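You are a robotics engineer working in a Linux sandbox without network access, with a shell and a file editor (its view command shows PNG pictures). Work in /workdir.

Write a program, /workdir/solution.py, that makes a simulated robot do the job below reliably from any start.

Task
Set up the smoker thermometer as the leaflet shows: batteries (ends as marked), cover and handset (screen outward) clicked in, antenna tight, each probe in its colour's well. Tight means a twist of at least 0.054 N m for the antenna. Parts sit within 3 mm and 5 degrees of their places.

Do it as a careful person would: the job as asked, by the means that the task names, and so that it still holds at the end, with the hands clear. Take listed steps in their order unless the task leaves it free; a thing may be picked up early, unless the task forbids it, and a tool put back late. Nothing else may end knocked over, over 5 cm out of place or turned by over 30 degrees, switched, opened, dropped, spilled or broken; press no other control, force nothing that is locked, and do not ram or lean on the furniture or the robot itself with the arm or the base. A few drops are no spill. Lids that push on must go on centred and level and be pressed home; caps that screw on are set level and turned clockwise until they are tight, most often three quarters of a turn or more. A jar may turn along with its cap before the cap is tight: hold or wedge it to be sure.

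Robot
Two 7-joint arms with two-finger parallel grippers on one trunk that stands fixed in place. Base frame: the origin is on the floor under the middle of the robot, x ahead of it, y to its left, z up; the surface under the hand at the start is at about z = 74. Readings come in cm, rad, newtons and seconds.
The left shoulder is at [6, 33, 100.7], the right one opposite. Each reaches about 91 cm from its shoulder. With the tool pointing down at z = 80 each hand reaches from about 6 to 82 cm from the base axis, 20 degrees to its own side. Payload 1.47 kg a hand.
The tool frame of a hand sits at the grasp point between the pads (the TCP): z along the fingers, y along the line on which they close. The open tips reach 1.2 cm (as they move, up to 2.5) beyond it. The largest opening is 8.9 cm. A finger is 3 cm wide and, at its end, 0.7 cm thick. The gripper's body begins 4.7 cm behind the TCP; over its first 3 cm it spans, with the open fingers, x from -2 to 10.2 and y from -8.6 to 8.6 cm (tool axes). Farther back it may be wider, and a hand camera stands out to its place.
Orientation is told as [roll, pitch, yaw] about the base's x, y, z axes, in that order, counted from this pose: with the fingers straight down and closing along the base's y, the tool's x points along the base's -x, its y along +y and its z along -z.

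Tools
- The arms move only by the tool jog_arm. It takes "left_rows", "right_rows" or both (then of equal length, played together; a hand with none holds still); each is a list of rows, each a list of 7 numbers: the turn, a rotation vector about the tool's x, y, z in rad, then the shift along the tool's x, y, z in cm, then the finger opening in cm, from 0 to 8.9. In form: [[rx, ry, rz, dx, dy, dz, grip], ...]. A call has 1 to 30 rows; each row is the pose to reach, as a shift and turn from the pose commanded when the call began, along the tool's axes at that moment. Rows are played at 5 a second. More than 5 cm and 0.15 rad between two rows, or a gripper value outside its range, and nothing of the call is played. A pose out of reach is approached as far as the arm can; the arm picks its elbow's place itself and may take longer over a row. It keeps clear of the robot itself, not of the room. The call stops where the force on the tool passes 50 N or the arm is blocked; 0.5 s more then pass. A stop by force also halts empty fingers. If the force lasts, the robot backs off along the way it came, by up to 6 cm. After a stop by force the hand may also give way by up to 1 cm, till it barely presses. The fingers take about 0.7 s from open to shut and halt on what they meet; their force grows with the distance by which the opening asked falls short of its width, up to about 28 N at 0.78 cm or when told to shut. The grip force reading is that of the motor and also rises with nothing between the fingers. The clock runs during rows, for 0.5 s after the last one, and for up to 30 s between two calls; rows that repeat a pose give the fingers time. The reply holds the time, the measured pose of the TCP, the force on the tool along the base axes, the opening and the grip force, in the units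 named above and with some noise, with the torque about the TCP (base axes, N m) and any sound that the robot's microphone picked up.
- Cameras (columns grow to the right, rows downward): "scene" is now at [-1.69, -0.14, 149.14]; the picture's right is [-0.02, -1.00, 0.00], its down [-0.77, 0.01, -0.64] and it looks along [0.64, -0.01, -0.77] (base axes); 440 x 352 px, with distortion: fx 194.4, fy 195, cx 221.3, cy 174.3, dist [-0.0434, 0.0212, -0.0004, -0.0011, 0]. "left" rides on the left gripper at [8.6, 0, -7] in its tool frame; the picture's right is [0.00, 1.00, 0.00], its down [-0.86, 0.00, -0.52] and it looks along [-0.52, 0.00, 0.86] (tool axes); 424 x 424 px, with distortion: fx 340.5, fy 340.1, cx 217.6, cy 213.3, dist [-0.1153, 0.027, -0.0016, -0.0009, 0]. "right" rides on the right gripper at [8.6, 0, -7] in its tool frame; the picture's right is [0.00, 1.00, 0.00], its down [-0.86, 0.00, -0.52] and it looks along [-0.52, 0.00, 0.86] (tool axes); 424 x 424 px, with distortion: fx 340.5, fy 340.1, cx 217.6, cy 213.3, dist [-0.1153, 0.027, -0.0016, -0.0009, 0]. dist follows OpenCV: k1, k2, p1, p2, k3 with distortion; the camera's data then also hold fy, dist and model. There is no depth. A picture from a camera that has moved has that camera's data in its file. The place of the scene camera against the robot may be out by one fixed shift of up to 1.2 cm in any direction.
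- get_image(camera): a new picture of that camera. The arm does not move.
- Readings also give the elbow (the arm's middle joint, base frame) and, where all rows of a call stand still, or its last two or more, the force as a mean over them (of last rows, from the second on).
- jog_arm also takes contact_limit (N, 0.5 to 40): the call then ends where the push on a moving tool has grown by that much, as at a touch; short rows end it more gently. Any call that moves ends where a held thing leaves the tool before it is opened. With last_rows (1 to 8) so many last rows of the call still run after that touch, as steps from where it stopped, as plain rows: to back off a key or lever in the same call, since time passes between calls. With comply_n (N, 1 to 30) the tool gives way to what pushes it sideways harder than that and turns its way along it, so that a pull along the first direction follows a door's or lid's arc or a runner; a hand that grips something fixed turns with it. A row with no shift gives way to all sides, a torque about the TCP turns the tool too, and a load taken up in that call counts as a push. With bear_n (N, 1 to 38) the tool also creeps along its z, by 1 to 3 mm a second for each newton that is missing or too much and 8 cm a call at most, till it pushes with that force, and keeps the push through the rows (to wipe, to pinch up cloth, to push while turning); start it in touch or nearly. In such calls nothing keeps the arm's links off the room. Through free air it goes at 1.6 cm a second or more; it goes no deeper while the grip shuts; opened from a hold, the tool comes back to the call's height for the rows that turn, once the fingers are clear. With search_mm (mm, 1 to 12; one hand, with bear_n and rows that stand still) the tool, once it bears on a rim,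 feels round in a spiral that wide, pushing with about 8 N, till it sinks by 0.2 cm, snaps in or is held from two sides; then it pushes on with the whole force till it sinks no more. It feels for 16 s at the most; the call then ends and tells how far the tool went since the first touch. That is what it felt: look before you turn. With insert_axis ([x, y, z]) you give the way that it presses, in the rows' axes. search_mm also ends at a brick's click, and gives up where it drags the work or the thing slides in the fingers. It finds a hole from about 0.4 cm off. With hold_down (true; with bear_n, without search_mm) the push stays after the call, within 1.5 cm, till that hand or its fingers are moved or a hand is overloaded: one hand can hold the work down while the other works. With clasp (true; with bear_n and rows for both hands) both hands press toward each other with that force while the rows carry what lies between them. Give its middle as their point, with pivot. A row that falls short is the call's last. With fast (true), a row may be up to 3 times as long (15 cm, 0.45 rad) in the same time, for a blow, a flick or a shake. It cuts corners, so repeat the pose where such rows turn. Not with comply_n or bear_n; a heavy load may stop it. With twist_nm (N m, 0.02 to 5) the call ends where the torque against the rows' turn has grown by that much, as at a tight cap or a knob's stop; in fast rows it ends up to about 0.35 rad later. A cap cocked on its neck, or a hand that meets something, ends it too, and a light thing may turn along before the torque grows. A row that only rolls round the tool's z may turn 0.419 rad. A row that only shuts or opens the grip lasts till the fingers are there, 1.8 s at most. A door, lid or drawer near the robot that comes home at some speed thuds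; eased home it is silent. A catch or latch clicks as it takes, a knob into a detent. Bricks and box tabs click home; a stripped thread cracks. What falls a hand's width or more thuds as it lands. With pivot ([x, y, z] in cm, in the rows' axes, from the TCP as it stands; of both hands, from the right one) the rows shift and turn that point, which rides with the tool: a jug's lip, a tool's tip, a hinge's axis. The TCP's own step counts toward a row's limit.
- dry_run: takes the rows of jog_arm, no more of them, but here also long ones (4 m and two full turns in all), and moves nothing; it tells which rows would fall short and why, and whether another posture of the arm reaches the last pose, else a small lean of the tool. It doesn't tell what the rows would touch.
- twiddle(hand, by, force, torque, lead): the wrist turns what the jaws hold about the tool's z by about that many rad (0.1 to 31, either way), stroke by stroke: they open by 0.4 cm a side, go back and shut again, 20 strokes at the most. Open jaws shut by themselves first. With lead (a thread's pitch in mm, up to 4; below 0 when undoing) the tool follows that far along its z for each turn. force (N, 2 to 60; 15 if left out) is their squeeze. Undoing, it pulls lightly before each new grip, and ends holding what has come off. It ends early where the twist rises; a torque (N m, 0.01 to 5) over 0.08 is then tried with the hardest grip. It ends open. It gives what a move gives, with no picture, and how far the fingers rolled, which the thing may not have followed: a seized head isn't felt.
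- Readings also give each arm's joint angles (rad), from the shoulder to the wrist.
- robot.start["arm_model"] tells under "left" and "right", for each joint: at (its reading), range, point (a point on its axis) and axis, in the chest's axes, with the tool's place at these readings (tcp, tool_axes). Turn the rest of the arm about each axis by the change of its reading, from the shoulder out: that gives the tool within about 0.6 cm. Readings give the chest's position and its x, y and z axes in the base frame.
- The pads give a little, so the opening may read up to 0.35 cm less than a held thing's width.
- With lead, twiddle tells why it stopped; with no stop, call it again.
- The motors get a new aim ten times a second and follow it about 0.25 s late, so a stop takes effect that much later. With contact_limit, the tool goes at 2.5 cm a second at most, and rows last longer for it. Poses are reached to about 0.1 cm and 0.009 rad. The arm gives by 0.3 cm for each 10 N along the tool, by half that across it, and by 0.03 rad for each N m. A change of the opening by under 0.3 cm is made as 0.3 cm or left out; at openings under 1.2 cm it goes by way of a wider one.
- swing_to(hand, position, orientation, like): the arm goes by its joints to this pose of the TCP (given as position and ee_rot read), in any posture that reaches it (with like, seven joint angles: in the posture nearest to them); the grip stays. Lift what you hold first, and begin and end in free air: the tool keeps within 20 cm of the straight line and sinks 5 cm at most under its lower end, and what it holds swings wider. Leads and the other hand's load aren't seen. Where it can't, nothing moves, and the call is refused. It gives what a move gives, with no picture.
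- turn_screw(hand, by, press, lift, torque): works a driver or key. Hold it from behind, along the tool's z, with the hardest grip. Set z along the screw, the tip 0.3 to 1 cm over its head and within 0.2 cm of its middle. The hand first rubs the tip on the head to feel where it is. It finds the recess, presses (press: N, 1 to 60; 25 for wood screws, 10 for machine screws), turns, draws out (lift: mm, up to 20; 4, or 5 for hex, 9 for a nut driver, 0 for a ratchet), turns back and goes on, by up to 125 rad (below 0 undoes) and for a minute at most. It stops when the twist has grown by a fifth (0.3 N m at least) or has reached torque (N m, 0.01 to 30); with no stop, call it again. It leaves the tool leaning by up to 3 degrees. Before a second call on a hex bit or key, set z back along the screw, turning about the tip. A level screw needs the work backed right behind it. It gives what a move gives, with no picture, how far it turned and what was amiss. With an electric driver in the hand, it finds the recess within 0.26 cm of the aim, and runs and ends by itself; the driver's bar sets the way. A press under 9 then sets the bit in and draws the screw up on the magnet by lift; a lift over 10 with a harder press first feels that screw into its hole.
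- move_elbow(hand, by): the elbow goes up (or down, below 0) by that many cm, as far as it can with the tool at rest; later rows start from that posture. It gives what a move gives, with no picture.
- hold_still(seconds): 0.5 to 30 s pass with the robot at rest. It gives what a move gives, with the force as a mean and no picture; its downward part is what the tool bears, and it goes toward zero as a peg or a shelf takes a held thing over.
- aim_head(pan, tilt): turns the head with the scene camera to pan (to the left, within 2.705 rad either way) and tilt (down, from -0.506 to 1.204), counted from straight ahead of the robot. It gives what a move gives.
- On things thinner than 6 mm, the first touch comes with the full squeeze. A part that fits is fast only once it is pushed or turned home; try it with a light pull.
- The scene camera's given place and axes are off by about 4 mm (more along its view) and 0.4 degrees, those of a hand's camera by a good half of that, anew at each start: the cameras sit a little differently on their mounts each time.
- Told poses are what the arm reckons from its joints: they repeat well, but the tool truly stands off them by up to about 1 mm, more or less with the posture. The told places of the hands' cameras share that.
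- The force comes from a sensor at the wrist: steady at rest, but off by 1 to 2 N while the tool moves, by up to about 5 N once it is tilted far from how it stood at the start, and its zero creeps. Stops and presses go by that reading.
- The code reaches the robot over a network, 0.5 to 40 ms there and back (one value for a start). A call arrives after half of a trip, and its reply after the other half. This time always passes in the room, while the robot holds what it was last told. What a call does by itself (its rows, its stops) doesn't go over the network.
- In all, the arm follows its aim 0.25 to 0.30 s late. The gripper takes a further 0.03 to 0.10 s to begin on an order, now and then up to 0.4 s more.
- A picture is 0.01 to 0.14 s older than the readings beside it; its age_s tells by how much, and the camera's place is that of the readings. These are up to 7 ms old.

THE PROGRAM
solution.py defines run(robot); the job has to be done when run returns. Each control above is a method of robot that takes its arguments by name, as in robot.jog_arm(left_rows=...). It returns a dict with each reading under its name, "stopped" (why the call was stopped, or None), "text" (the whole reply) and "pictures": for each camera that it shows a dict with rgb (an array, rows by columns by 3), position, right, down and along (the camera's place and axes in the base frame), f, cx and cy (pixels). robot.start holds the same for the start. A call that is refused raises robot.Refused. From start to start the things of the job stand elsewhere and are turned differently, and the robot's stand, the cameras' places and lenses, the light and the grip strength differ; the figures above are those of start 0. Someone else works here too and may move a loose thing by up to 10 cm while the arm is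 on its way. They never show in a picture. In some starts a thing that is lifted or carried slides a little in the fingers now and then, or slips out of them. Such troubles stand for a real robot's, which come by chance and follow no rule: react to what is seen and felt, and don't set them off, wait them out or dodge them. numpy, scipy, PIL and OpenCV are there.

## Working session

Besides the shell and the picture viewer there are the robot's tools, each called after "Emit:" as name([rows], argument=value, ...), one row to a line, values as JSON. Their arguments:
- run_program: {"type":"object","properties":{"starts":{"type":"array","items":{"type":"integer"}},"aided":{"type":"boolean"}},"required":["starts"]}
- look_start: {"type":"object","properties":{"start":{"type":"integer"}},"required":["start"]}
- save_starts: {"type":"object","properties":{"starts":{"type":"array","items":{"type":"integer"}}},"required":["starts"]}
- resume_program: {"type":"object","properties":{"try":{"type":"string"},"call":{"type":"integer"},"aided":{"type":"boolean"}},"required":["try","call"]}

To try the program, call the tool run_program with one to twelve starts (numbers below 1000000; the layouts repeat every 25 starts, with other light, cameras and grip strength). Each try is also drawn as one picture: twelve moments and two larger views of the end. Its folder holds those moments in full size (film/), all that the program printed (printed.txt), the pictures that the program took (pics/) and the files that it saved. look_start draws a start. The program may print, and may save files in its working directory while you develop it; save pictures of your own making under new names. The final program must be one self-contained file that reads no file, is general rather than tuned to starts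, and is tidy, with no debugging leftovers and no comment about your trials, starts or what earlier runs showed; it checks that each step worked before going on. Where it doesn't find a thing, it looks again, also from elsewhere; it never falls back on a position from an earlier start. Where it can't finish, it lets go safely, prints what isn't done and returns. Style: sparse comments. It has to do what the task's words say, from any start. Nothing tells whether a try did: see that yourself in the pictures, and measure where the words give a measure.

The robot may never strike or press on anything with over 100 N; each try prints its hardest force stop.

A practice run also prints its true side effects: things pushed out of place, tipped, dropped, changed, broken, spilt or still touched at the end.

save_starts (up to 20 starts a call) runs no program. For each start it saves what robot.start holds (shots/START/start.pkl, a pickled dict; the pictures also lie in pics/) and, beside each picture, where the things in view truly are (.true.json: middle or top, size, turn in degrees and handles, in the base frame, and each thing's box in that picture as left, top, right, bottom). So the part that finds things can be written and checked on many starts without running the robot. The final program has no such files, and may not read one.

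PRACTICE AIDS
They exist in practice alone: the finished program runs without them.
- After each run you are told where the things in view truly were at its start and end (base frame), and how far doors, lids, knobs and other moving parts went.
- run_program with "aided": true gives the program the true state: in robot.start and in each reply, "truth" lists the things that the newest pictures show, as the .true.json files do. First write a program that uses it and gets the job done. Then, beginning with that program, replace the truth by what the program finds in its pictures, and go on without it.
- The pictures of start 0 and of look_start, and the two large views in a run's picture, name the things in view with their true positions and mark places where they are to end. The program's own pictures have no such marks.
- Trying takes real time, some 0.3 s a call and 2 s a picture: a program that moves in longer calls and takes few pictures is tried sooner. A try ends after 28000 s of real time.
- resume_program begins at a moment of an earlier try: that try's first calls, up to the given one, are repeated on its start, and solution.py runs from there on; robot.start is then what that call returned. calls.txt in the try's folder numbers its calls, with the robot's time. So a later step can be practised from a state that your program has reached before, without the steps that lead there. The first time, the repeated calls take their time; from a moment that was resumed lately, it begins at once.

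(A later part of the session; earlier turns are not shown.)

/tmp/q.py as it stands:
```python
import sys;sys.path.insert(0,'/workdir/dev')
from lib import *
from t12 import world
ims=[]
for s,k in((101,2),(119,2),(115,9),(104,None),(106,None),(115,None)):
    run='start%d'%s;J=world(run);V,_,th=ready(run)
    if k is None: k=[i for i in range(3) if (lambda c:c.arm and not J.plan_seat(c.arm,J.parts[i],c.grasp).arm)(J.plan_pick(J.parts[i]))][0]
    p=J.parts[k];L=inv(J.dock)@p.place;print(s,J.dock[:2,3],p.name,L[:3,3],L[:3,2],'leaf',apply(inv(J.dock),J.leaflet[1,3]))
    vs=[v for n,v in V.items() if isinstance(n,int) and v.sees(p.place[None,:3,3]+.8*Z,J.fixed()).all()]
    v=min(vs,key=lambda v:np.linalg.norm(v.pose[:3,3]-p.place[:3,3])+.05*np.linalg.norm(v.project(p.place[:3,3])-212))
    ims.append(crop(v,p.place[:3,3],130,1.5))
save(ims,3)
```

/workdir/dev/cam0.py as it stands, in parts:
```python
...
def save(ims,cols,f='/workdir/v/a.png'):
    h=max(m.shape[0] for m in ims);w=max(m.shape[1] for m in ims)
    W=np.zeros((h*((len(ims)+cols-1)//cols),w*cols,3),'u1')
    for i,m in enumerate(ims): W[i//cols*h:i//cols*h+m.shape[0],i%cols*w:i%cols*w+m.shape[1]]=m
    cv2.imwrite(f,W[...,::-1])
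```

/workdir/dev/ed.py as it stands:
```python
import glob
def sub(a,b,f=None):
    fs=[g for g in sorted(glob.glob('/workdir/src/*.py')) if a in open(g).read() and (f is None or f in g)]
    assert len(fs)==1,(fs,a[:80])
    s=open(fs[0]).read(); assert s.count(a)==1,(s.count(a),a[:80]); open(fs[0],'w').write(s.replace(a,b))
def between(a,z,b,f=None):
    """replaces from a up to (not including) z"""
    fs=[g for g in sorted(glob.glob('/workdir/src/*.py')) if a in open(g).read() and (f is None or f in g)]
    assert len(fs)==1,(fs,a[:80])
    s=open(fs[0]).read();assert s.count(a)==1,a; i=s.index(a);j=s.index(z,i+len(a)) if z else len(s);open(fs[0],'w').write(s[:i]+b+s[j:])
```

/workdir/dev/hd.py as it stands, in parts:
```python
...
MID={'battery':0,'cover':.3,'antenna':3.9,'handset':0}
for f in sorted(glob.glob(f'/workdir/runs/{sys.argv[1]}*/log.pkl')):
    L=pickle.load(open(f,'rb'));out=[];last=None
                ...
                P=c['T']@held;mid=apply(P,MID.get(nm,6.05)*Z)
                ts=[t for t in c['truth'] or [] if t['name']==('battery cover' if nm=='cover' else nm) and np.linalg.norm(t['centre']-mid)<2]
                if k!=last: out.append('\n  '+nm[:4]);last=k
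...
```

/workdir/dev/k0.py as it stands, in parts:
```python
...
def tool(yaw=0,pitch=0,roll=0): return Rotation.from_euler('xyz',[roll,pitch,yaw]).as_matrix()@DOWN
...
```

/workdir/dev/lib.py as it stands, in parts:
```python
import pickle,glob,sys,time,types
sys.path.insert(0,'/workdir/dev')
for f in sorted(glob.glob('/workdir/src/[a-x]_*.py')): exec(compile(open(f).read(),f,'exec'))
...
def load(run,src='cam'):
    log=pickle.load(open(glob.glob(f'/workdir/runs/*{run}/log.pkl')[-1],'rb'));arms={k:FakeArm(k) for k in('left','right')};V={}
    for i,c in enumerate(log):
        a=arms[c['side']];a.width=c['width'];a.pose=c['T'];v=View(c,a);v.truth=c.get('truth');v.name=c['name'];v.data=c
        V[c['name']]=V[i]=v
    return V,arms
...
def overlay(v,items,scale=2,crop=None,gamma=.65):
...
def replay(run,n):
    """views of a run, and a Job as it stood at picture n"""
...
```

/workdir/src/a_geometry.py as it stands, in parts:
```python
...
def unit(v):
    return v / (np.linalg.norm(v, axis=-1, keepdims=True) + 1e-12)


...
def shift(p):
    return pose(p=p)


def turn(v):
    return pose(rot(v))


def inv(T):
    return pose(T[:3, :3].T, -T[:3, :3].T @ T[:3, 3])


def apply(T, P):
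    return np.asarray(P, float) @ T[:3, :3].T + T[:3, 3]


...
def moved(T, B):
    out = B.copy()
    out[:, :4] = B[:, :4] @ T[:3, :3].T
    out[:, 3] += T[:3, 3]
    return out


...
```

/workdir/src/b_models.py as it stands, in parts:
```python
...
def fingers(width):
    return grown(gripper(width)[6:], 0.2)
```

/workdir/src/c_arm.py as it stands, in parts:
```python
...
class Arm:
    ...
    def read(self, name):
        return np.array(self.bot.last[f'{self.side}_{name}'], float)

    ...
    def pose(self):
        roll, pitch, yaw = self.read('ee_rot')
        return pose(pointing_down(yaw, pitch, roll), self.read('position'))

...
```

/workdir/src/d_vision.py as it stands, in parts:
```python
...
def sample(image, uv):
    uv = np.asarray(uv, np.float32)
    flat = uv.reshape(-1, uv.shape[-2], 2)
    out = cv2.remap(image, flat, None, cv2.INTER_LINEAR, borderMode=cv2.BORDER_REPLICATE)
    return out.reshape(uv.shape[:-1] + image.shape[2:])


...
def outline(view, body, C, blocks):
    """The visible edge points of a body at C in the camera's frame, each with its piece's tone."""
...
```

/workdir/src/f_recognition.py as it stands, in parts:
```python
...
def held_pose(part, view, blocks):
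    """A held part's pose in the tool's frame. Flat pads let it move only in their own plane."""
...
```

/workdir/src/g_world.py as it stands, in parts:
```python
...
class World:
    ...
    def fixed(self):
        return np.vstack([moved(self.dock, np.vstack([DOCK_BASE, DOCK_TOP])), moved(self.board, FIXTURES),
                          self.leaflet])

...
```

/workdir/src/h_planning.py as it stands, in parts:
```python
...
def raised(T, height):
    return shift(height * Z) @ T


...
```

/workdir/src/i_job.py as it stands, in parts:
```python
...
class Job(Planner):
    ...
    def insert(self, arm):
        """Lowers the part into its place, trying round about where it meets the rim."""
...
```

```bash
cd /workdir && sed -i "s/run='start%d'%s;/run=[r for r in RUNS if r.endswith(str(s))][0];/" /tmp/q.py && python /tmp/q.py
```

```text
101 [59.2 -5.5] battery [15.849  0.091 -0.536] [-0.035 -0.999  0.018] leaf [30.718 -7.953 12.05 ]
119 [64.2 -0.5] battery [12.801 -2.515 -0.468] [-0.009  1.     0.027] leaf [31.507 -0.721 12.05 ]
115 [59.2 -0.5] handset [ -4.413 -14.973   0.876] [-0.966  0.259  0.   ] leaf [30.999 -1.096 12.05 ]
104 [59.2  9.5] battery [10.873 13.824  0.675] [-0.999  0.021  0.04 ] leaf [31.913  2.237 12.05 ]
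106 [64.2 -0.5] battery [10.174  2.186  0.622] [-0.998  0.055  0.034] leaf [32.124  4.484 12.05 ]
115 [59.2 -0.5] battery [ 5.593 17.118  0.725] [-0.002 -1.     0.005] leaf [30.999 -1.096 12.05 ]
```

View /workdir/v/a.png

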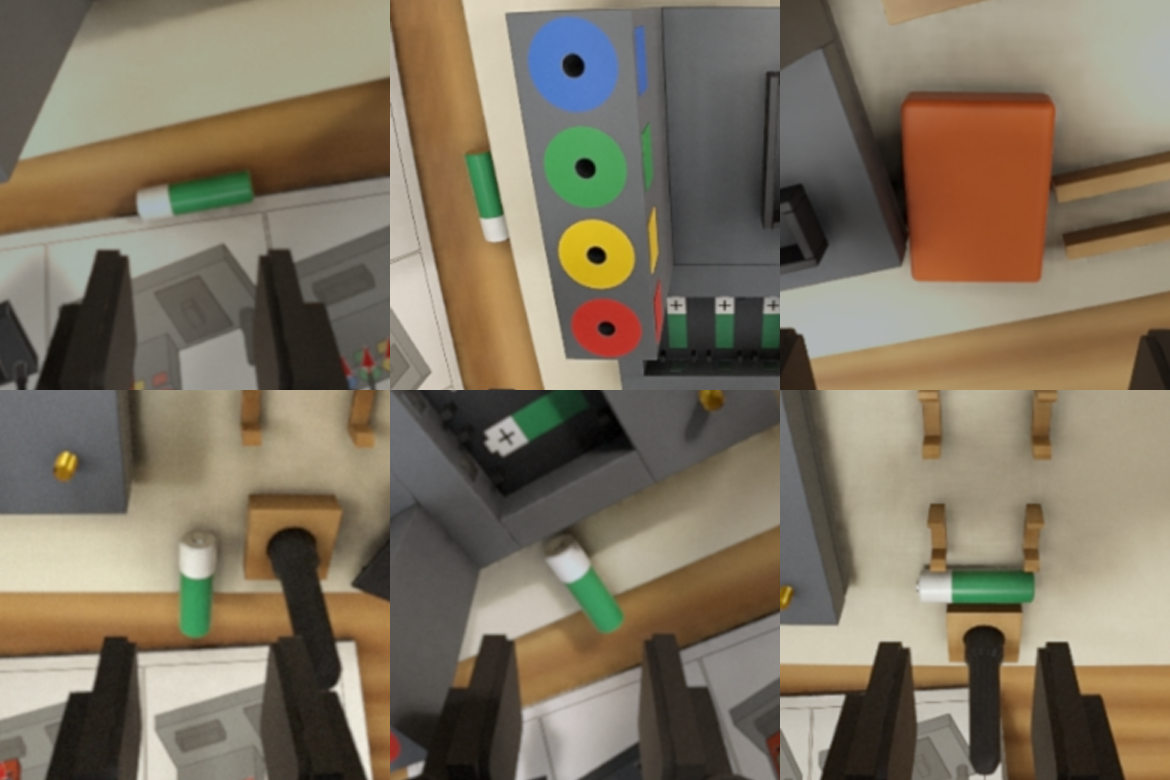

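```bash
cd /workdir && PYTHONPATH=dev python - <<'E'
from ed import *
between("def trace(view, image, E, C, reach):","    i = np.argmax((drop",'''def steps(view, image, E, C, reach):
    """The edge points' pixels and normals, and the step in colour at each distance s along the normals."""
    uv, along, out = (view.pixels(apply(C, E[:, 0] + 0.01 * d)) for d in (0, E[:, 1], E[:, 2]))
    tangent = unit(along - uv)
    normal = tangent[:, ::-1] * [1, -1]
    normal *= np.sign((normal * (out - uv)).sum(1))[:, None]
    s = np.arange(-reach - 1, reach + 1.01, 0.5)
    line = uv[:, None] + s[:, None] * normal[:, None]
    profile = sum(sample(image, line + k * tangent[:, None]) for k in (-1.5, 0, 1.5)) / 3
    drop = profile[:, :-2] - profile[:, 2:]
    drop = (drop[:, :-2] + 2 * drop[:, 1:-1] + drop[:, 2:]) / 4
    drop = np.where(E[:, 3].any(1)[:, None], (drop * E[:, None, 3]).sum(2), np.linalg.norm(drop, axis=2))
    return uv, normal, s[2:-2], drop


def trace(view, image, E, C, reach):
    """Looks across each edge point for the step in colour: its pixel, the normal and the strength."""
    uv, normal, s, drop = steps(view, image, E, C, reach)
''')
between("def held_pose(part, view, blocks):",None,'''def held_pose(part, view, blocks):
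    """A held part's pose in the tool's frame, given that it may have sunk or swung between the pads."""
    C = inv(view.arm.camera) @ part.held
    E = outline(view, part.body, C, moved(inv(view.pose), np.vstack([blocks, moved(view.tool, fingers(view.width))])))
    if len(E) < 5:
        return part.held
    uv, normal, s, drop = steps(view, 32 * np.sqrt(view.rgb), E, C, 45)
    ends = abs(normal[:, 1]) > 0.85
    if ends.sum() < 3:
        return part.held
    strength = np.clip((drop[ends] - 3) / 15, 0, 1)
    strength = np.max([np.roll(strength, k, 1) * (1 - (k / 8) ** 2) for k in range(-6, 7)], 0)
    down, pads = unit(-view.tool[2, :3] * [1, 0, 1]), shift(1.5 * Z)
    sunk, swung = (a.ravel() for a in np.meshgrid(np.arange(-4, 40) * 0.04, np.arange(-20, 21) * 0.025))
    tries = np.array([shift(d * down) @ pads @ turn(a * Y) @ inv(pads) @ part.held for d, a in zip(sunk, swung)])
    seen = inv(view.arm.camera) @ tries
    pixels = view.pixels(E[ends, 0] @ seen[:, :3, :3].transpose(0, 2, 1) + seen[:, None, :3, 3])
    across = ((pixels - uv[ends]) * normal[ends]).sum(2)
    support = np.mean([np.interp(d, s, row, 0, 0) for d, row in zip(across.T, strength)], 0)
    top_heavy = part.middle @ part.held[:3, :3].T @ down + (part.held[:3, 3] - pads[:3, 3]) @ down
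    score = support - 0.12 * (abs(sunk) > 0.01) - 0.15 * abs(sunk) - 0.15 * (abs(swung) > 0.01) - 0.8 * abs(swung)
    k = score.argmax()
    held_pose.info = (sunk[k], swung[k], support[k], support[(abs(sunk) < .01) & (abs(swung) < .01)][0], ends.sum())
    return tries[k]
''')
E
cat > dev/t13.py <<'E'
from lib import *
import collections
MID={'battery':0,'cover':.3,'antenna':3.9,'handset':0}
res=collections.defaultdict(list)
for f in sorted(glob.glob(f'/workdir/runs/{sys.argv[1]}*/log.pkl')):
    run=f.split('/')[-2];L=pickle.load(open(f,'rb'))
    for n,c in enumerate(L):
        for k,(nm,pl,held,side) in enumerate(c['parts']):
            if side==c['side'] and L[n-1]['parts'] and L[n-1]['parts'][k][3]:
                V,J=replay(run,n);p=J.parts[k];v=V[n];mid=apply(c['T']@held,MID.get(nm,6.05)*Z)
                ts=[t for t in c['truth'] or [] if t['name']==('battery cover' if nm=='cover' else nm) and np.linalg.norm(t['centre']-mid)<2]
                dz=(mid-ts[0]['centre'])[2] if ts else np.nan
                o=[]
                for d in (0,.35,.9):
                    p.held=inv(v.tool)@raised(v.tool@held,d);held_pose.info=(np.nan,)*5;held_pose(p,v,J.fixed());i=held_pose.info
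                    o.append('%5.2f %5.2f (%.2f %.2f %2.0f)'%(i[0]-d,*i[1:]))
                res[nm.split()[-1]].append('%s %2d true %5.2f | '%(run[9:],n,dz)+' | '.join(o))
for k,r in res.items(): print(k);print('\n'.join(r))
E
cd dev; python t13.py 027
```

```text
battery
0 26 true -0.03 |  0.00 -0.10 (0.83 0.59 16) |  0.01 -0.08 (0.80 0.21 16) | -0.02 -0.10 (0.71 0.11 16)
0 29 true  0.01 |  0.00  0.00 (0.80 0.80 16) |  0.05  0.00 (0.78 0.27 16) |  0.06  0.00 (0.67 0.32 16)
0 37 true  0.05 |  0.00  0.00 (0.77 0.77 18) |  0.01  0.00 (0.74 0.05 16) |  0.02  0.00 (0.68 0.14 16)
10 23 true -0.03 |  0.00  0.00 (0.75 0.75 16) |  0.01  0.00 (0.72 0.22 14) |  0.02  0.00 (0.68 0.21 14)
10 26 true  0.11 |  0.16  0.00 (0.78 0.58 16) |  0.17  0.00 (0.73 0.24 14) |  0.18  0.00 (0.72 0.32 14)
10 29 true  0.06 |  0.00  0.00 (0.73 0.73 18) |  0.05  0.00 (0.74 0.29 18) |  0.14  0.00 (0.71 0.25 18)
13 29 true  0.10 |  0.00  0.00 (0.76 0.76  4) |  0.01  0.00 (0.77 0.00  3) | -0.90  0.00 (0.39 0.39 14)
13 32 true  0.10 |  0.00  0.00 (0.70 0.70 16) |  0.09  0.00 (0.73 0.24 16) |  0.10  0.00 (0.68 0.27 14)
13 35 true  0.03 |  0.00  0.00 (0.83 0.83 18) | -0.03  0.00 (0.84 0.32 18) |  0.02  0.00 (0.82 0.26 18)
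2 24 true -0.15 |  0.00  0.00 (0.57 0.57  3) | -0.11  0.00 (0.66 0.03  3) | -0.06  0.00 (0.75 0.00  3)
2 32 true -0.04 |  0.00  0.00 (0.72 0.72 16) | -0.15  0.00 (0.77 0.31 14) | -0.06  0.00 (0.81 0.47 14)
2 35 true -0.04 |  0.00  0.00 (0.70 0.70 14) | -0.07  0.00 (0.72 0.22 14) | -0.06  0.00 (0.85 0.26 13)
3 29 true  0.06 |  0.00  0.00 (0.68 0.68 16) |  0.05  0.00 (0.69 0.27 16) |  0.10  0.00 (0.66 0.25 16)
3 32 true -0.01 |  0.00  0.00 (0.75 0.75 19) |  0.13  0.00 (0.85 0.15 19) |  0.14  0.00 (0.78 0.17 19)
3 35 true  0.01 |  0.00  0.00 (0.79 0.79 16) |  0.01  0.00 (0.76 0.24 16) |  0.02  0.00 (0.73 0.07 16)
5 26 true -0.13 |  0.00  0.00 (0.57 0.57 14) | -0.11  0.00 (0.66 0.24 14) | -0.10  0.00 (0.60 0.10 14)
5 29 true  0.10 |  0.00  0.00 (0.70 0.70 16) |  0.09  0.00 (0.72 0.15 16) |  0.10  0.00 (0.64 0.24 16)
5 32 true -0.07 |  0.00  0.00 (0.72 0.72 14) |  0.01  0.00 (0.70 0.05 13) |  0.02  0.00 (0.63 0.23 13)
7 25 true -0.04 |  0.00  0.00 (0.69 0.69 16) | -0.11  0.00 (0.78 0.37 16) | -0.14  0.00 (0.72 0.12 16)
7 34 true  0.04 |  0.00  0.00 (0.94 0.94 20) | -0.35  0.00 (0.81 0.81 20) | -0.90  0.00 (0.72 0.72 20)
7 37 true  0.04 |  0.00  0.00 (0.77 0.77 18) | -0.07  0.00 (0.77 0.45 18) | -0.06  0.00 (0.73 0.28 18)
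8 27 true  0.01 |  0.00  0.00 (0.57 0.57  3) | -0.11  0.00 (0.66 0.04  3) | -0.06  0.00 (0.58 0.00  3)
8 30 true  0.00 |  0.00  0.00 (0.76 0.76 18) | -0.07  0.00 (0.78 0.38 18) | -0.06  0.00 (0.73 0.46 18)
8 33 true  0.08 |  0.00  0.00 (0.73 0.73 18) |  0.09  0.00 (0.79 0.25 18) |  0.10  0.00 (0.75 0.41 18)
cover
0 40 true  0.00 |  0.76  0.00 (0.63 0.39 42) | -0.35  0.00 (0.39 0.39 46) | -0.90  0.00 (0.32 0.32 48)
10 32 true  0.33 |  0.92  0.00 (0.71 0.40 47) | -0.35  0.00 (0.46 0.46 49) | -0.90 -0.18 (0.66 0.34 50)
10 33 true  0.31 |  0.88  0.00 (0.70 0.39 47) | -0.35  0.00 (0.47 0.47 49) | -0.90 -0.20 (0.69 0.33 50)
10 34 true  0.32 |  0.92  0.00 (0.69 0.41 47) | -0.35  0.00 (0.47 0.47 49) | -0.90 -0.18 (0.67 0.34 50)
10 39 true  0.09 |  0.00  0.00 (0.41 0.41 47) | -0.35  0.00 (0.49 0.49 49) | -0.90 -0.10 (0.64 0.30 50)
13 38 true -0.08 |  0.00  0.00 (0.83 0.83 44) | -0.11  0.00 (0.89 0.61 46) | -0.14  0.00 (0.87 0.13 49)
2 38 true -0.00 |  0.00  0.00 (0.77 0.77 19) | -0.35  0.00 (0.76 0.76 22) | -0.90  0.00 (0.59 0.59 22)
3 38 true  0.05 |  0.00  0.00 (0.52 0.52 46) | -0.35  0.00 (0.67 0.67 48) | -0.90 -0.20 (0.74 0.25 51)
5 35 true  0.11 |  1.32  0.00 (0.61 0.26 46) | -0.35  0.28 (0.84 0.12 47) | -0.90  0.12 (0.73 0.26 50)
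5 36 true  0.12 |  1.28  0.00 (0.60 0.26 46) | -0.35  0.28 (0.82 0.14 47) | -0.90  0.12 (0.72 0.42 50)
7 40 true  0.22 |  0.00  0.00 (0.40 0.40 46) |  0.13  0.00 (0.47 0.17 47) |  0.14  0.00 (0.49 0.19 50)
7 41 true  0.16 |  0.00  0.00 (0.43 0.43 46) |  0.81  0.00 (0.64 0.21 47) |  0.14  0.00 (0.52 0.20 50)
7 42 true  0.23 |  0.64  0.00 (0.74 0.44 46) |  0.61  0.00 (0.72 0.21 47) |  0.62  0.00 (0.72 0.18 50)
7 47 true  0.08 |  0.00  0.00 (0.65 0.65 46) | -0.35  0.00 (0.49 0.49 47) | -0.02  0.00 (0.64 0.18 50)
8 36 true  0.04 |  0.00  0.00 (0.49 0.49 47) |  0.81  0.00 (0.73 0.29 50) | -0.90  0.00 (0.36 0.36 50)
antenna
0 43 true -0.18 |  0.00  0.00 (0.92 0.92 10) | -0.19  0.00 (1.00 0.79 10) | -0.14  0.00 (1.00 0.09 10)
10 42 true  0.02 |  0.00  0.00 (1.00 1.00 10) | -0.11  0.00 (1.00 0.43 10) | -0.10  0.00 (1.00 0.10 11)
13 41 true  0.18 |  0.00  0.00 (0.96 0.96 10) |  0.13  0.00 (0.99 0.29 10) |  0.14  0.00 (0.99 0.13 10)
13 42 true  0.11 |  0.08  0.00 (1.00 0.86 10) |  0.09  0.00 (0.99 0.59 10) |  0.18  0.00 (0.98 0.04 10)
2 41 true -0.09 |  0.00  0.00 (1.00 1.00 11) |  0.01  0.00 (1.00 0.53 11) | -0.02  0.00 (0.99 0.55 14)
3 41 true  0.04 |  0.00  0.00 (1.00 1.00 10) | -0.03  0.00 (1.00 0.25 10) |  0.02  0.00 (1.00 0.49 10)
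5 39 true -0.17 | -0.12  0.00 (1.00 0.79 10) | -0.23  0.00 (1.00 0.59 11) | -0.18  0.00 (1.00 0.04 12)
7 50 true  0.07 |  0.00  0.00 (0.99 0.99 10) | -0.07  0.00 (1.00 0.52 10) | -0.02  0.00 (1.00 0.04 11)
8 39 true  0.04 |  0.00  0.00 (1.00 1.00 10) | -0.07  0.00 (0.99 0.43 10) | -0.02  0.00 (0.96 0.15 11)
probe
0 47 true  0.01 |  0.00  0.00 (0.57 0.57 14) | -0.03  0.00 (0.57 0.03 14) | -0.02  0.00 (0.51 0.10 16)
10 46 true  0.08 |  0.00  0.00 (0.81 0.81 13) |  0.05  0.00 (0.86 0.09 14) |  0.06  0.00 (0.79 0.03 14)
13 46 true -0.05 | -0.12  0.00 (0.91 0.70 14) | -0.11  0.00 (0.92 0.02 13) | -0.10  0.00 (0.73 0.00 16)
3 45 true  0.06 |  0.00  0.00 (0.95 0.95 14) | -0.03  0.00 (0.98 0.01 14) | -0.02  0.00 (0.96 0.00 14)
5 43 true  0.10 |  0.00  0.00 (0.73 0.73 14) |  0.05  0.00 (0.87 0.00 13) |  0.06  0.00 (0.67 0.02 16)
7 54 true -0.03 |  0.00  0.00 (0.56 0.56 13) | -0.03  0.00 (0.56 0.16 13) | -0.06  0.00 (0.49 0.00 15)
7 59 true -0.07 |  0.00  0.00 (0.54 0.54 14) | -0.03  0.00 (0.56 0.05 15) | -0.90  0.00 (0.47 0.47 14)
8 43 true  0.03 |  0.00  0.00 (0.64 0.64 13) | -0.03  0.00 (0.58 0.12 14) | -0.06  0.00 (0.51 0.02 14)
```

```bash
cd /workdir && cat > dev/hv.py <<'E'
"""held pictures, cropped: hv.py cols run:n,n ..."""
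import sys;sys.path.insert(0,'/workdir/dev')
from lib import *
ims=[];W=int(sys.argv[2])
for a in sys.argv[3:]:
    run,_,ns=a.partition(':')
    for n in map(int,ns.split(',')):
        V,J=replay(run,n);v=V[n];items=[(p.body,v.tool@held,moved(v.tool,fingers(v.width))) for p,(nm,pl,held,side) in zip(J.parts,v.data['parts']) if side==v.data['side']]
        m=overlay(v,items,1.4,None,.6)[110:560,305-W//2:305+W//2].copy();cv2.putText(m,run[9:]+' %d'%n,(3,14),0,.55,(0,255,255),1);ims.append(m)
save(ims,int(sys.argv[1]))
E
rm -f v/a.png; python dev/hv.py 4 360 027_start10:31,32 027_start5:34,35 027_start0:40 027_start7:40 027_start2:38 027_start13:38
```

```text
(no output)
```

View /workdir/v/a.png

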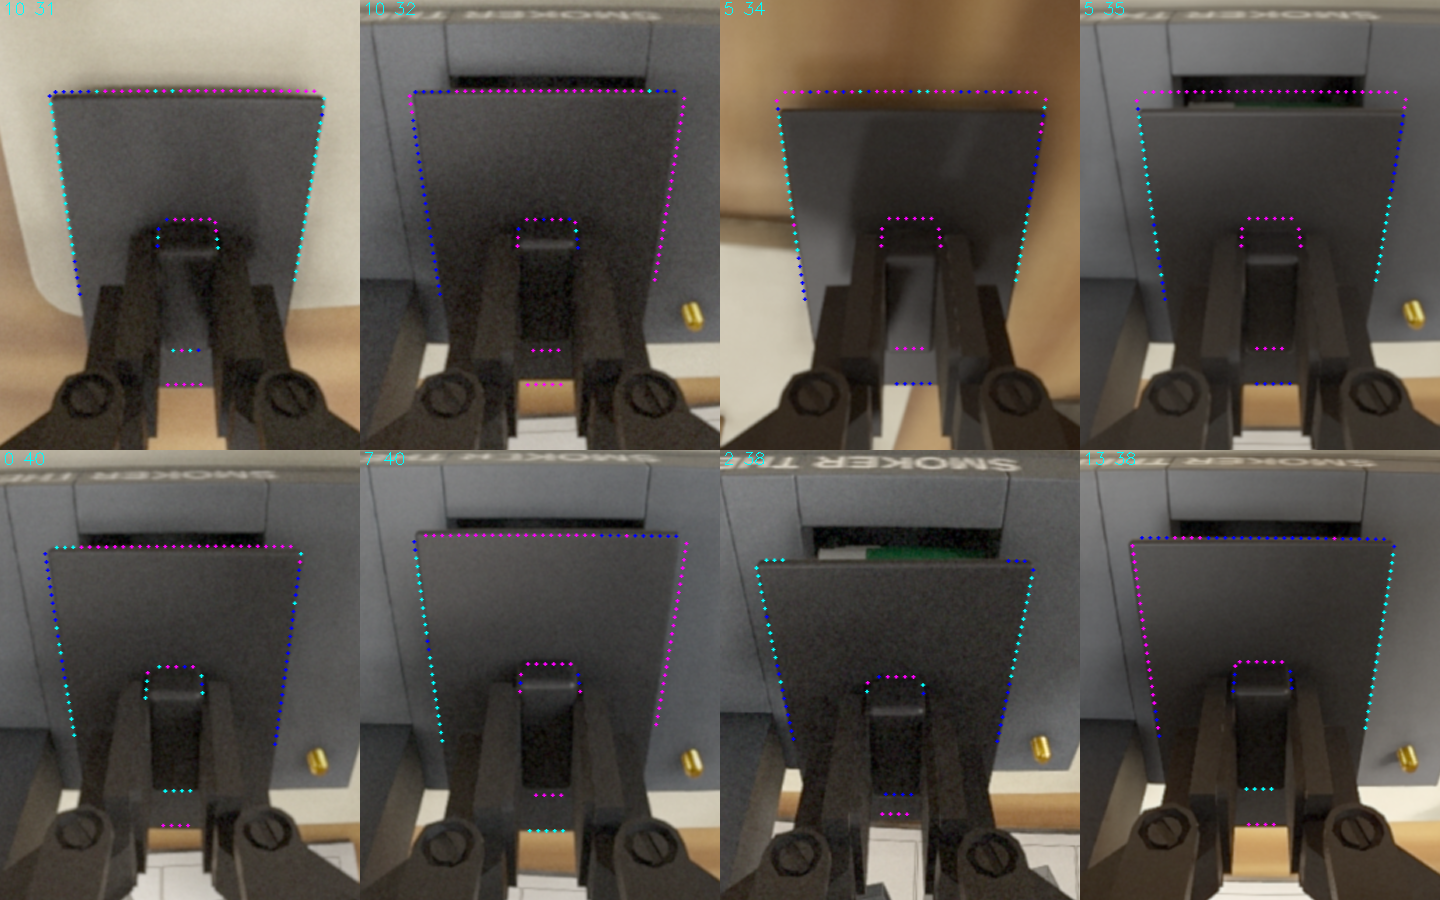

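```bash
cd /workdir && PYTHONPATH=dev python - <<'E'
from ed import *
between("def held_pose(part, view, blocks):",None,'''def slides():
    """The ways a part may move between flat pads: down, sideways, a swing, and the camera's error across."""
    sinkings = np.arange(-3, 40) * 0.04
    rest = [(0, a) for a in np.arange(-20, 21) * 0.025] + [(x, 0) for x in np.arange(-12, 13) * 0.05]
    moves = np.array([(d, x, a, y) for d, (x, a), y in product(sinkings, rest, (0, -0.08, 0.08))])
    return moves, (moves != 0) @ [0.1, 0.12, 0.15, 0] + abs(moves) @ [0.15, 0.3, 0.8, 0.1]


def held_pose(part, view, blocks):
    """A held part's pose in the tool's frame, or None where the picture doesn't bear any out."""
    C = inv(view.arm.camera) @ part.held
    E = outline(view, part.body, C, moved(inv(view.pose), np.vstack([blocks, moved(view.tool, fingers(view.width))])))
    if len(E) < 5:
        return part.held
    if part.large:
        E[:, 3] = 0
    uv, normal, s, drop = steps(view, 32 * np.sqrt(view.rgb), E, C, 45)
    telling = (abs(normal[:, 1]) > 0.85) | part.large
    if telling.sum() < 8:
        return part.held
    strength = np.clip((drop[telling] - 3) / (8 if part.large else 15), 0, 1)
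    strength = np.max([np.roll(strength, k, 1) * (1 - (k / 8) ** 2) for k in range(-6, 7)], 0)
    moves, doubts = slides()
    down, pads = unit(-view.tool[2, :3] * [1, 0, 1]), 1.5 * Z
    R = Rotation.from_rotvec(np.outer(moves[:, 2], Y)).as_matrix()
    p = pads - R @ pads + moves[:, [0, 1, 3]] @ [down, np.cross(Y, down), Y]
    P = apply(part.held, E[telling, 0]) @ R.transpose(0, 2, 1) + p[:, None]
    across = ((view.pixels(apply(inv(view.arm.camera), P)) - uv[telling]) * normal[telling]).sum(2)
    support = np.mean([np.interp(d, s, row, 0, 0) for d, row in zip(across.T, strength)], 0)
    k = np.argmax(support - doubts)
    held_pose.info = (*moves[k, :3], support[k], support[(moves[:, :3] == 0).all(1)].max(), telling.sum())
    return pose(R[k], p[k] * [1, 0, 1]) @ part.held if support[k] > 0.35 else None
''')
s=open('dev/t13.py').read().replace("(np.nan,)*5","(np.nan,)*6").replace("'%5.2f %5.2f (","'%5.2f %5.2f %5.2f (").replace(" and L[n-1]['parts'] and L[n-1]['parts'][k][3]"," and nm.split()[-1] in sys.argv[2]");open('dev/t13.py','w').write(s)
E
cd dev; time python t13.py 027 cover
```

```text
cover
0 39 true -0.01 |  0.00  0.00  0.00 (0.98 0.98 96) | -0.35  0.00  0.00 (0.91 0.91 100) | -0.14  0.00  0.00 (0.96 0.59 105)
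0 40 true  0.00 |  0.00  0.00  0.00 (0.97 0.97 96) | -0.35  0.00  0.00 (0.85 0.86 100) | -0.10  0.00  0.00 (0.96 0.52 105)
10 31 true  0.01 |  0.00  0.00  0.00 (0.99 0.99 102) | -0.35  0.00  0.00 (0.94 0.94 105) | -0.14  0.00  0.00 (0.97 0.65 113)
10 32 true  0.33 |  0.00  0.00  0.00 (0.93 0.93 102) |  0.13  0.00  0.00 (0.97 0.79 107) |  0.10  0.00  0.00 (0.97 0.54 109)
10 33 true  0.31 |  0.00  0.00  0.00 (0.94 0.94 102) |  0.13  0.00  0.00 (0.97 0.79 107) |  0.10  0.00  0.00 (0.98 0.52 109)
10 34 true  0.32 |  0.00  0.00  0.00 (0.94 0.94 102) |  0.13  0.00  0.00 (0.97 0.78 107) |  0.14  0.00  0.00 (0.97 0.54 109)
10 38 true  0.08 |  0.00  0.00  0.00 (0.99 0.99 102) | -0.35  0.00  0.00 (0.85 0.85 106) | -0.10  0.00  0.00 (0.97 0.66 109)
10 39 true  0.09 |  0.00  0.00  0.00 (0.98 0.98 102) | -0.35  0.00  0.00 (0.85 0.85 107) | -0.06  0.00  0.00 (0.97 0.51 109)
13 37 true -0.07 |  0.00  0.00  0.00 (1.00 1.00 98) | -0.35  0.00  0.00 (0.91 0.91 101) | -0.18  0.00  0.00 (0.99 0.47 105)
13 38 true -0.08 |  0.00  0.00  0.00 (0.97 0.98 98) | -0.35  0.00  0.00 (0.89 0.89 101) | -0.14  0.00  0.00 (0.98 0.39 106)
2 37 true -0.03 |  0.00  0.00  0.00 (0.98 0.98 67) | -0.35  0.00  0.00 (0.88 0.88 68) | -0.14  0.00  0.00 (0.97 0.52 68)
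2 38 true -0.00 |  0.00  0.00  0.00 (0.97 0.97 67) | -0.35  0.00  0.00 (0.85 0.85 68) | -0.18  0.00  0.00 (0.95 0.74 66)
3 37 true  0.04 |  0.00  0.00  0.00 (0.98 0.99 102) | -0.35  0.00  0.00 (0.91 0.91 106) | -0.02  0.00  0.00 (0.98 0.68 110)
3 38 true  0.05 |  0.00  0.00  0.00 (0.97 0.97 102) | -0.35  0.00  0.00 (0.85 0.85 106) | -0.02  0.00  0.00 (0.95 0.48 110)
5 34 true  0.07 |  0.00  0.00  0.00 (0.80 0.80 100) | -0.35  0.00  0.00 (0.73 0.73 94) | -0.14  0.00  0.00 (0.85 0.59 96)
5 35 true  0.11 |  0.00  0.00  0.00 (0.69 0.69 100) | -0.35 -0.20  0.00 (0.81 0.62 104) | -0.14  0.00  0.00 (0.73 0.44 109)
5 36 true  0.12 |  0.00  0.00  0.00 (0.68 0.68 100) | -0.35 -0.20  0.00 (0.78 0.59 104) | -0.18  0.00  0.00 (0.73 0.48 109)
7 39 true -0.08 |  0.00  0.00  0.00 (0.96 0.96 100) | -0.35  0.00  0.00 (0.89 0.89 105) | -0.10  0.00  0.00 (0.96 0.58 111)
7 40 true  0.22 |  0.00  0.00  0.00 (0.92 0.92 100) |  0.13  0.00  0.00 (0.97 0.57 105) |  0.14  0.00  0.00 (0.97 0.32 108)
7 41 true  0.16 |  0.00  0.00  0.00 (0.92 0.92 100) |  0.13  0.00  0.00 (0.98 0.56 105) |  0.14  0.00  0.00 (0.97 0.32 108)
7 42 true  0.23 |  0.00  0.00  0.00 (0.93 0.93 100) |  0.13  0.00  0.00 (0.98 0.55 105) |  0.14  0.00  0.00 (0.97 0.31 108)
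7 46 true  0.02 |  0.00  0.00  0.00 (0.99 1.00 100) | -0.35  0.00  0.00 (0.88 0.88 105) | -0.06  0.00  0.00 (0.98 0.53 108)
7 47 true  0.08 |  0.00  0.00  0.00 (0.99 0.99 100) | -0.03  0.00  0.00 (0.99 0.83 105) | -0.02  0.00  0.00 (0.98 0.41 108)
8 35 true  0.02 |  0.00  0.00  0.00 (0.98 0.98 103) | -0.35  0.00  0.00 (0.89 0.89 108) | -0.14  0.00  0.00 (0.96 0.54 109)
8 36 true  0.04 |  0.00  0.00  0.00 (0.99 0.99 103) | -0.35  0.00  0.00 (0.89 0.89 108) | -0.14  0.00  0.00 (0.97 0.66 109)
real	0m15.367s
user	0m14.803s
sys	0m0.973s
```

```bash
cd /workdir && PYTHONPATH=dev python - <<'E'
from ed import *
sub("""    strength = np.clip((drop[telling] - 3) / (8 if part.large else 15), 0, 1)
    strength = np.max([np.roll(strength, k, 1) * (1 - (k / 8) ** 2) for k in range(-6, 7)], 0)
""","""    drop = drop[telling]
    peaks = np.clip((drop - 3) / 12, 0, 1) * (drop >= np.roll(drop, 1, 1)) * (drop >= np.roll(drop, -1, 1))
    strength = np.max([np.roll(peaks, k, 1) * (1 - (k / 9) ** 2) for k in range(-8, 9)], 0)
""")
sub("(moves != 0) @ [0.1, 0.12, 0.15, 0] + abs(moves) @ [0.15, 0.3, 0.8, 0.1]","(moves != 0) @ [0.08, 0.1, 0.15, 0] + abs(moves) @ [0.12, 0.25, 0.8, 0.1]")
E
cd dev; python t13.py 027 cover,battery,probe,antenna | awk '{ if (NF<3) print; else { k=($4<0?-$4:$4); a=$6-$4; if (a>0.17||a<-0.17||$7!=0||$8!=0|| $13-$4>0.2||$13-$4<-0.2||$20-$4>0.2||$20-$4<-0.2) print } }'
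```

```text
battery
0 25 true -0.07 |  0.36  0.00  0.00 (0.68 0.42 16) |  0.37  0.00  0.00 (0.70 0.29 16) |  0.38  0.00  0.00 (0.68 0.25 16)
0 26 true -0.03 |  0.00  0.00 -0.10 (0.80 0.48 16) | -0.35  0.40  0.00 (0.67 0.15 16) | -0.54  0.60  0.00 (0.67 0.13 16)
0 31 true  0.24 |  0.00  0.00  0.00 (0.80 0.80 16) | -0.19  0.00  0.00 (0.87 0.75 16) | -0.18  0.00  0.00 (0.86 0.26 16)
10 28 true  0.04 |  0.00  0.00  0.00 (0.66 0.66 18) | -0.35  0.30  0.00 (0.80 0.34 18) | -0.54  0.45  0.00 (0.85 0.37 18)
10 29 true  0.06 |  0.00  0.00  0.00 (0.72 0.72 18) | -0.35  0.35  0.00 (0.85 0.33 18) |  0.06  0.00  0.00 (0.71 0.31 18)
13 29 true  0.10 |   nan   nan   nan (nan nan nan) |   nan   nan   nan (nan nan nan) | -0.78  0.00  0.00 (0.48 0.37 14)
2 24 true -0.15 |   nan   nan   nan (nan nan nan) |   nan   nan   nan (nan nan nan) |   nan   nan   nan (nan nan nan)
2 34 true  0.02 | -0.12  0.00  0.00 (0.93 0.75 14) | -0.19  0.00  0.00 (0.97 0.74 14) | -0.18  0.00  0.00 (0.93 0.31 14)
3 29 true  0.06 |  0.00  0.00  0.00 (0.69 0.69 16) | -0.35  0.40  0.00 (0.82 0.33 16) |  0.10  0.00  0.00 (0.62 0.25 16)
5 26 true -0.13 |  0.00  0.00  0.00 (0.54 0.54 14) | -0.35  0.30  0.00 (0.76 0.18 14) | -0.10  0.00  0.00 (0.61 0.10 14)
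8 27 true  0.01 |   nan   nan   nan (nan nan nan) |   nan   nan   nan (nan nan nan) |   nan   nan   nan (nan nan nan)
cover
3 37 true  0.04 |  0.00  0.00  0.00 (0.94 0.94 102) | -0.35  0.00  0.00 (0.80 0.80 106) | -0.02  0.00  0.00 (0.92 0.45 110)
5 36 true  0.12 |  0.00 -0.30  0.00 (0.81 0.62 100) | -0.07  0.00  0.00 (0.64 0.40 104) | -0.10  0.00  0.00 (0.64 0.39 109)
antenna
0 42 true -0.21 |   nan   nan   nan (nan nan nan) |   nan   nan   nan (nan nan nan) |   nan   nan   nan (nan nan nan)
10 41 true -0.03 |   nan   nan   nan (nan nan nan) |   nan   nan   nan (nan nan nan) |   nan   nan   nan (nan nan nan)
13 40 true  0.10 |   nan   nan   nan (nan nan nan) |   nan   nan   nan (nan nan nan) |   nan   nan   nan (nan nan nan)
2 40 true -0.01 |   nan   nan   nan (nan nan nan) |   nan   nan   nan (nan nan nan) |   nan   nan   nan (nan nan nan)
3 40 true -0.01 |   nan   nan   nan (nan nan nan) |   nan   nan   nan (nan nan nan) |   nan   nan   nan (nan nan nan)
5 38 true -0.10 |   nan   nan   nan (nan nan nan) |   nan   nan   nan (nan nan nan) |   nan   nan   nan (nan nan nan)
7 49 true  0.07 |   nan   nan   nan (nan nan nan) |   nan   nan   nan (nan nan nan) |   nan   nan   nan (nan nan nan)
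8 38 true  0.01 |   nan   nan   nan (nan nan nan) |   nan   nan   nan (nan nan nan) |   nan   nan   nan (nan nan nan)
probe
0 46 true -0.02 |  0.00  0.00  0.00 (0.82 0.82 14) | -0.35  0.35  0.00 (0.91 0.11 14) | -0.02  0.00  0.00 (0.78 0.11 16)
10 45 true  0.02 |  0.00  0.00  0.00 (0.82 0.82 13) | -0.35  0.40  0.00 (0.90 0.04 14) |  0.02  0.00  0.00 (0.81 0.04 14)
13 45 true -0.09 |  0.00 -0.35  0.00 (0.42 0.03 14) | -0.43  0.00 -0.28 (0.88 0.18 13) | -0.18  0.00  0.00 (0.64 0.11 16)
5 42 true  0.10 |  0.00 -0.25  0.00 (0.69 0.51 14) | -0.07  0.00  0.00 (0.61 0.39 13) | -0.02  0.00  0.00 (0.61 0.03 16)
5 43 true  0.10 |  0.00  0.10  0.00 (0.88 0.69 14) |  0.09  0.00  0.00 (0.88 0.01 13) |  0.10  0.00  0.00 (0.73 0.02 16)
7 53 true -0.02 |  0.00 -0.35  0.00 (0.81 0.21 13) | -0.15  0.00  0.00 (0.59 0.42 13) | -0.14  0.00  0.00 (0.61 0.06 15)
7 54 true -0.03 |  0.00  0.00  0.00 (0.55 0.55 13) |  0.01  0.00  0.00 (0.56 0.21 13) | -0.66  0.60  0.00 (0.67 0.00 15)
7 58 true  0.02 | -0.08  0.00  0.00 (0.77 0.64 14) | -0.35  0.45  0.00 (0.96 0.21 15) | -0.10  0.00  0.00 (0.80 0.24 14)
7 59 true -0.07 |  0.00  0.00  0.00 (0.51 0.51 14) |  0.01  0.00  0.00 (0.54 0.06 15) | -0.90  0.00  0.00 (0.52 0.52 14)
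8 42 true  0.00 |  0.00  0.00  0.00 (0.80 0.80 13) | -0.35  0.35  0.00 (0.87 0.02 14) | -0.02  0.00  0.00 (0.74 0.02 14)
```

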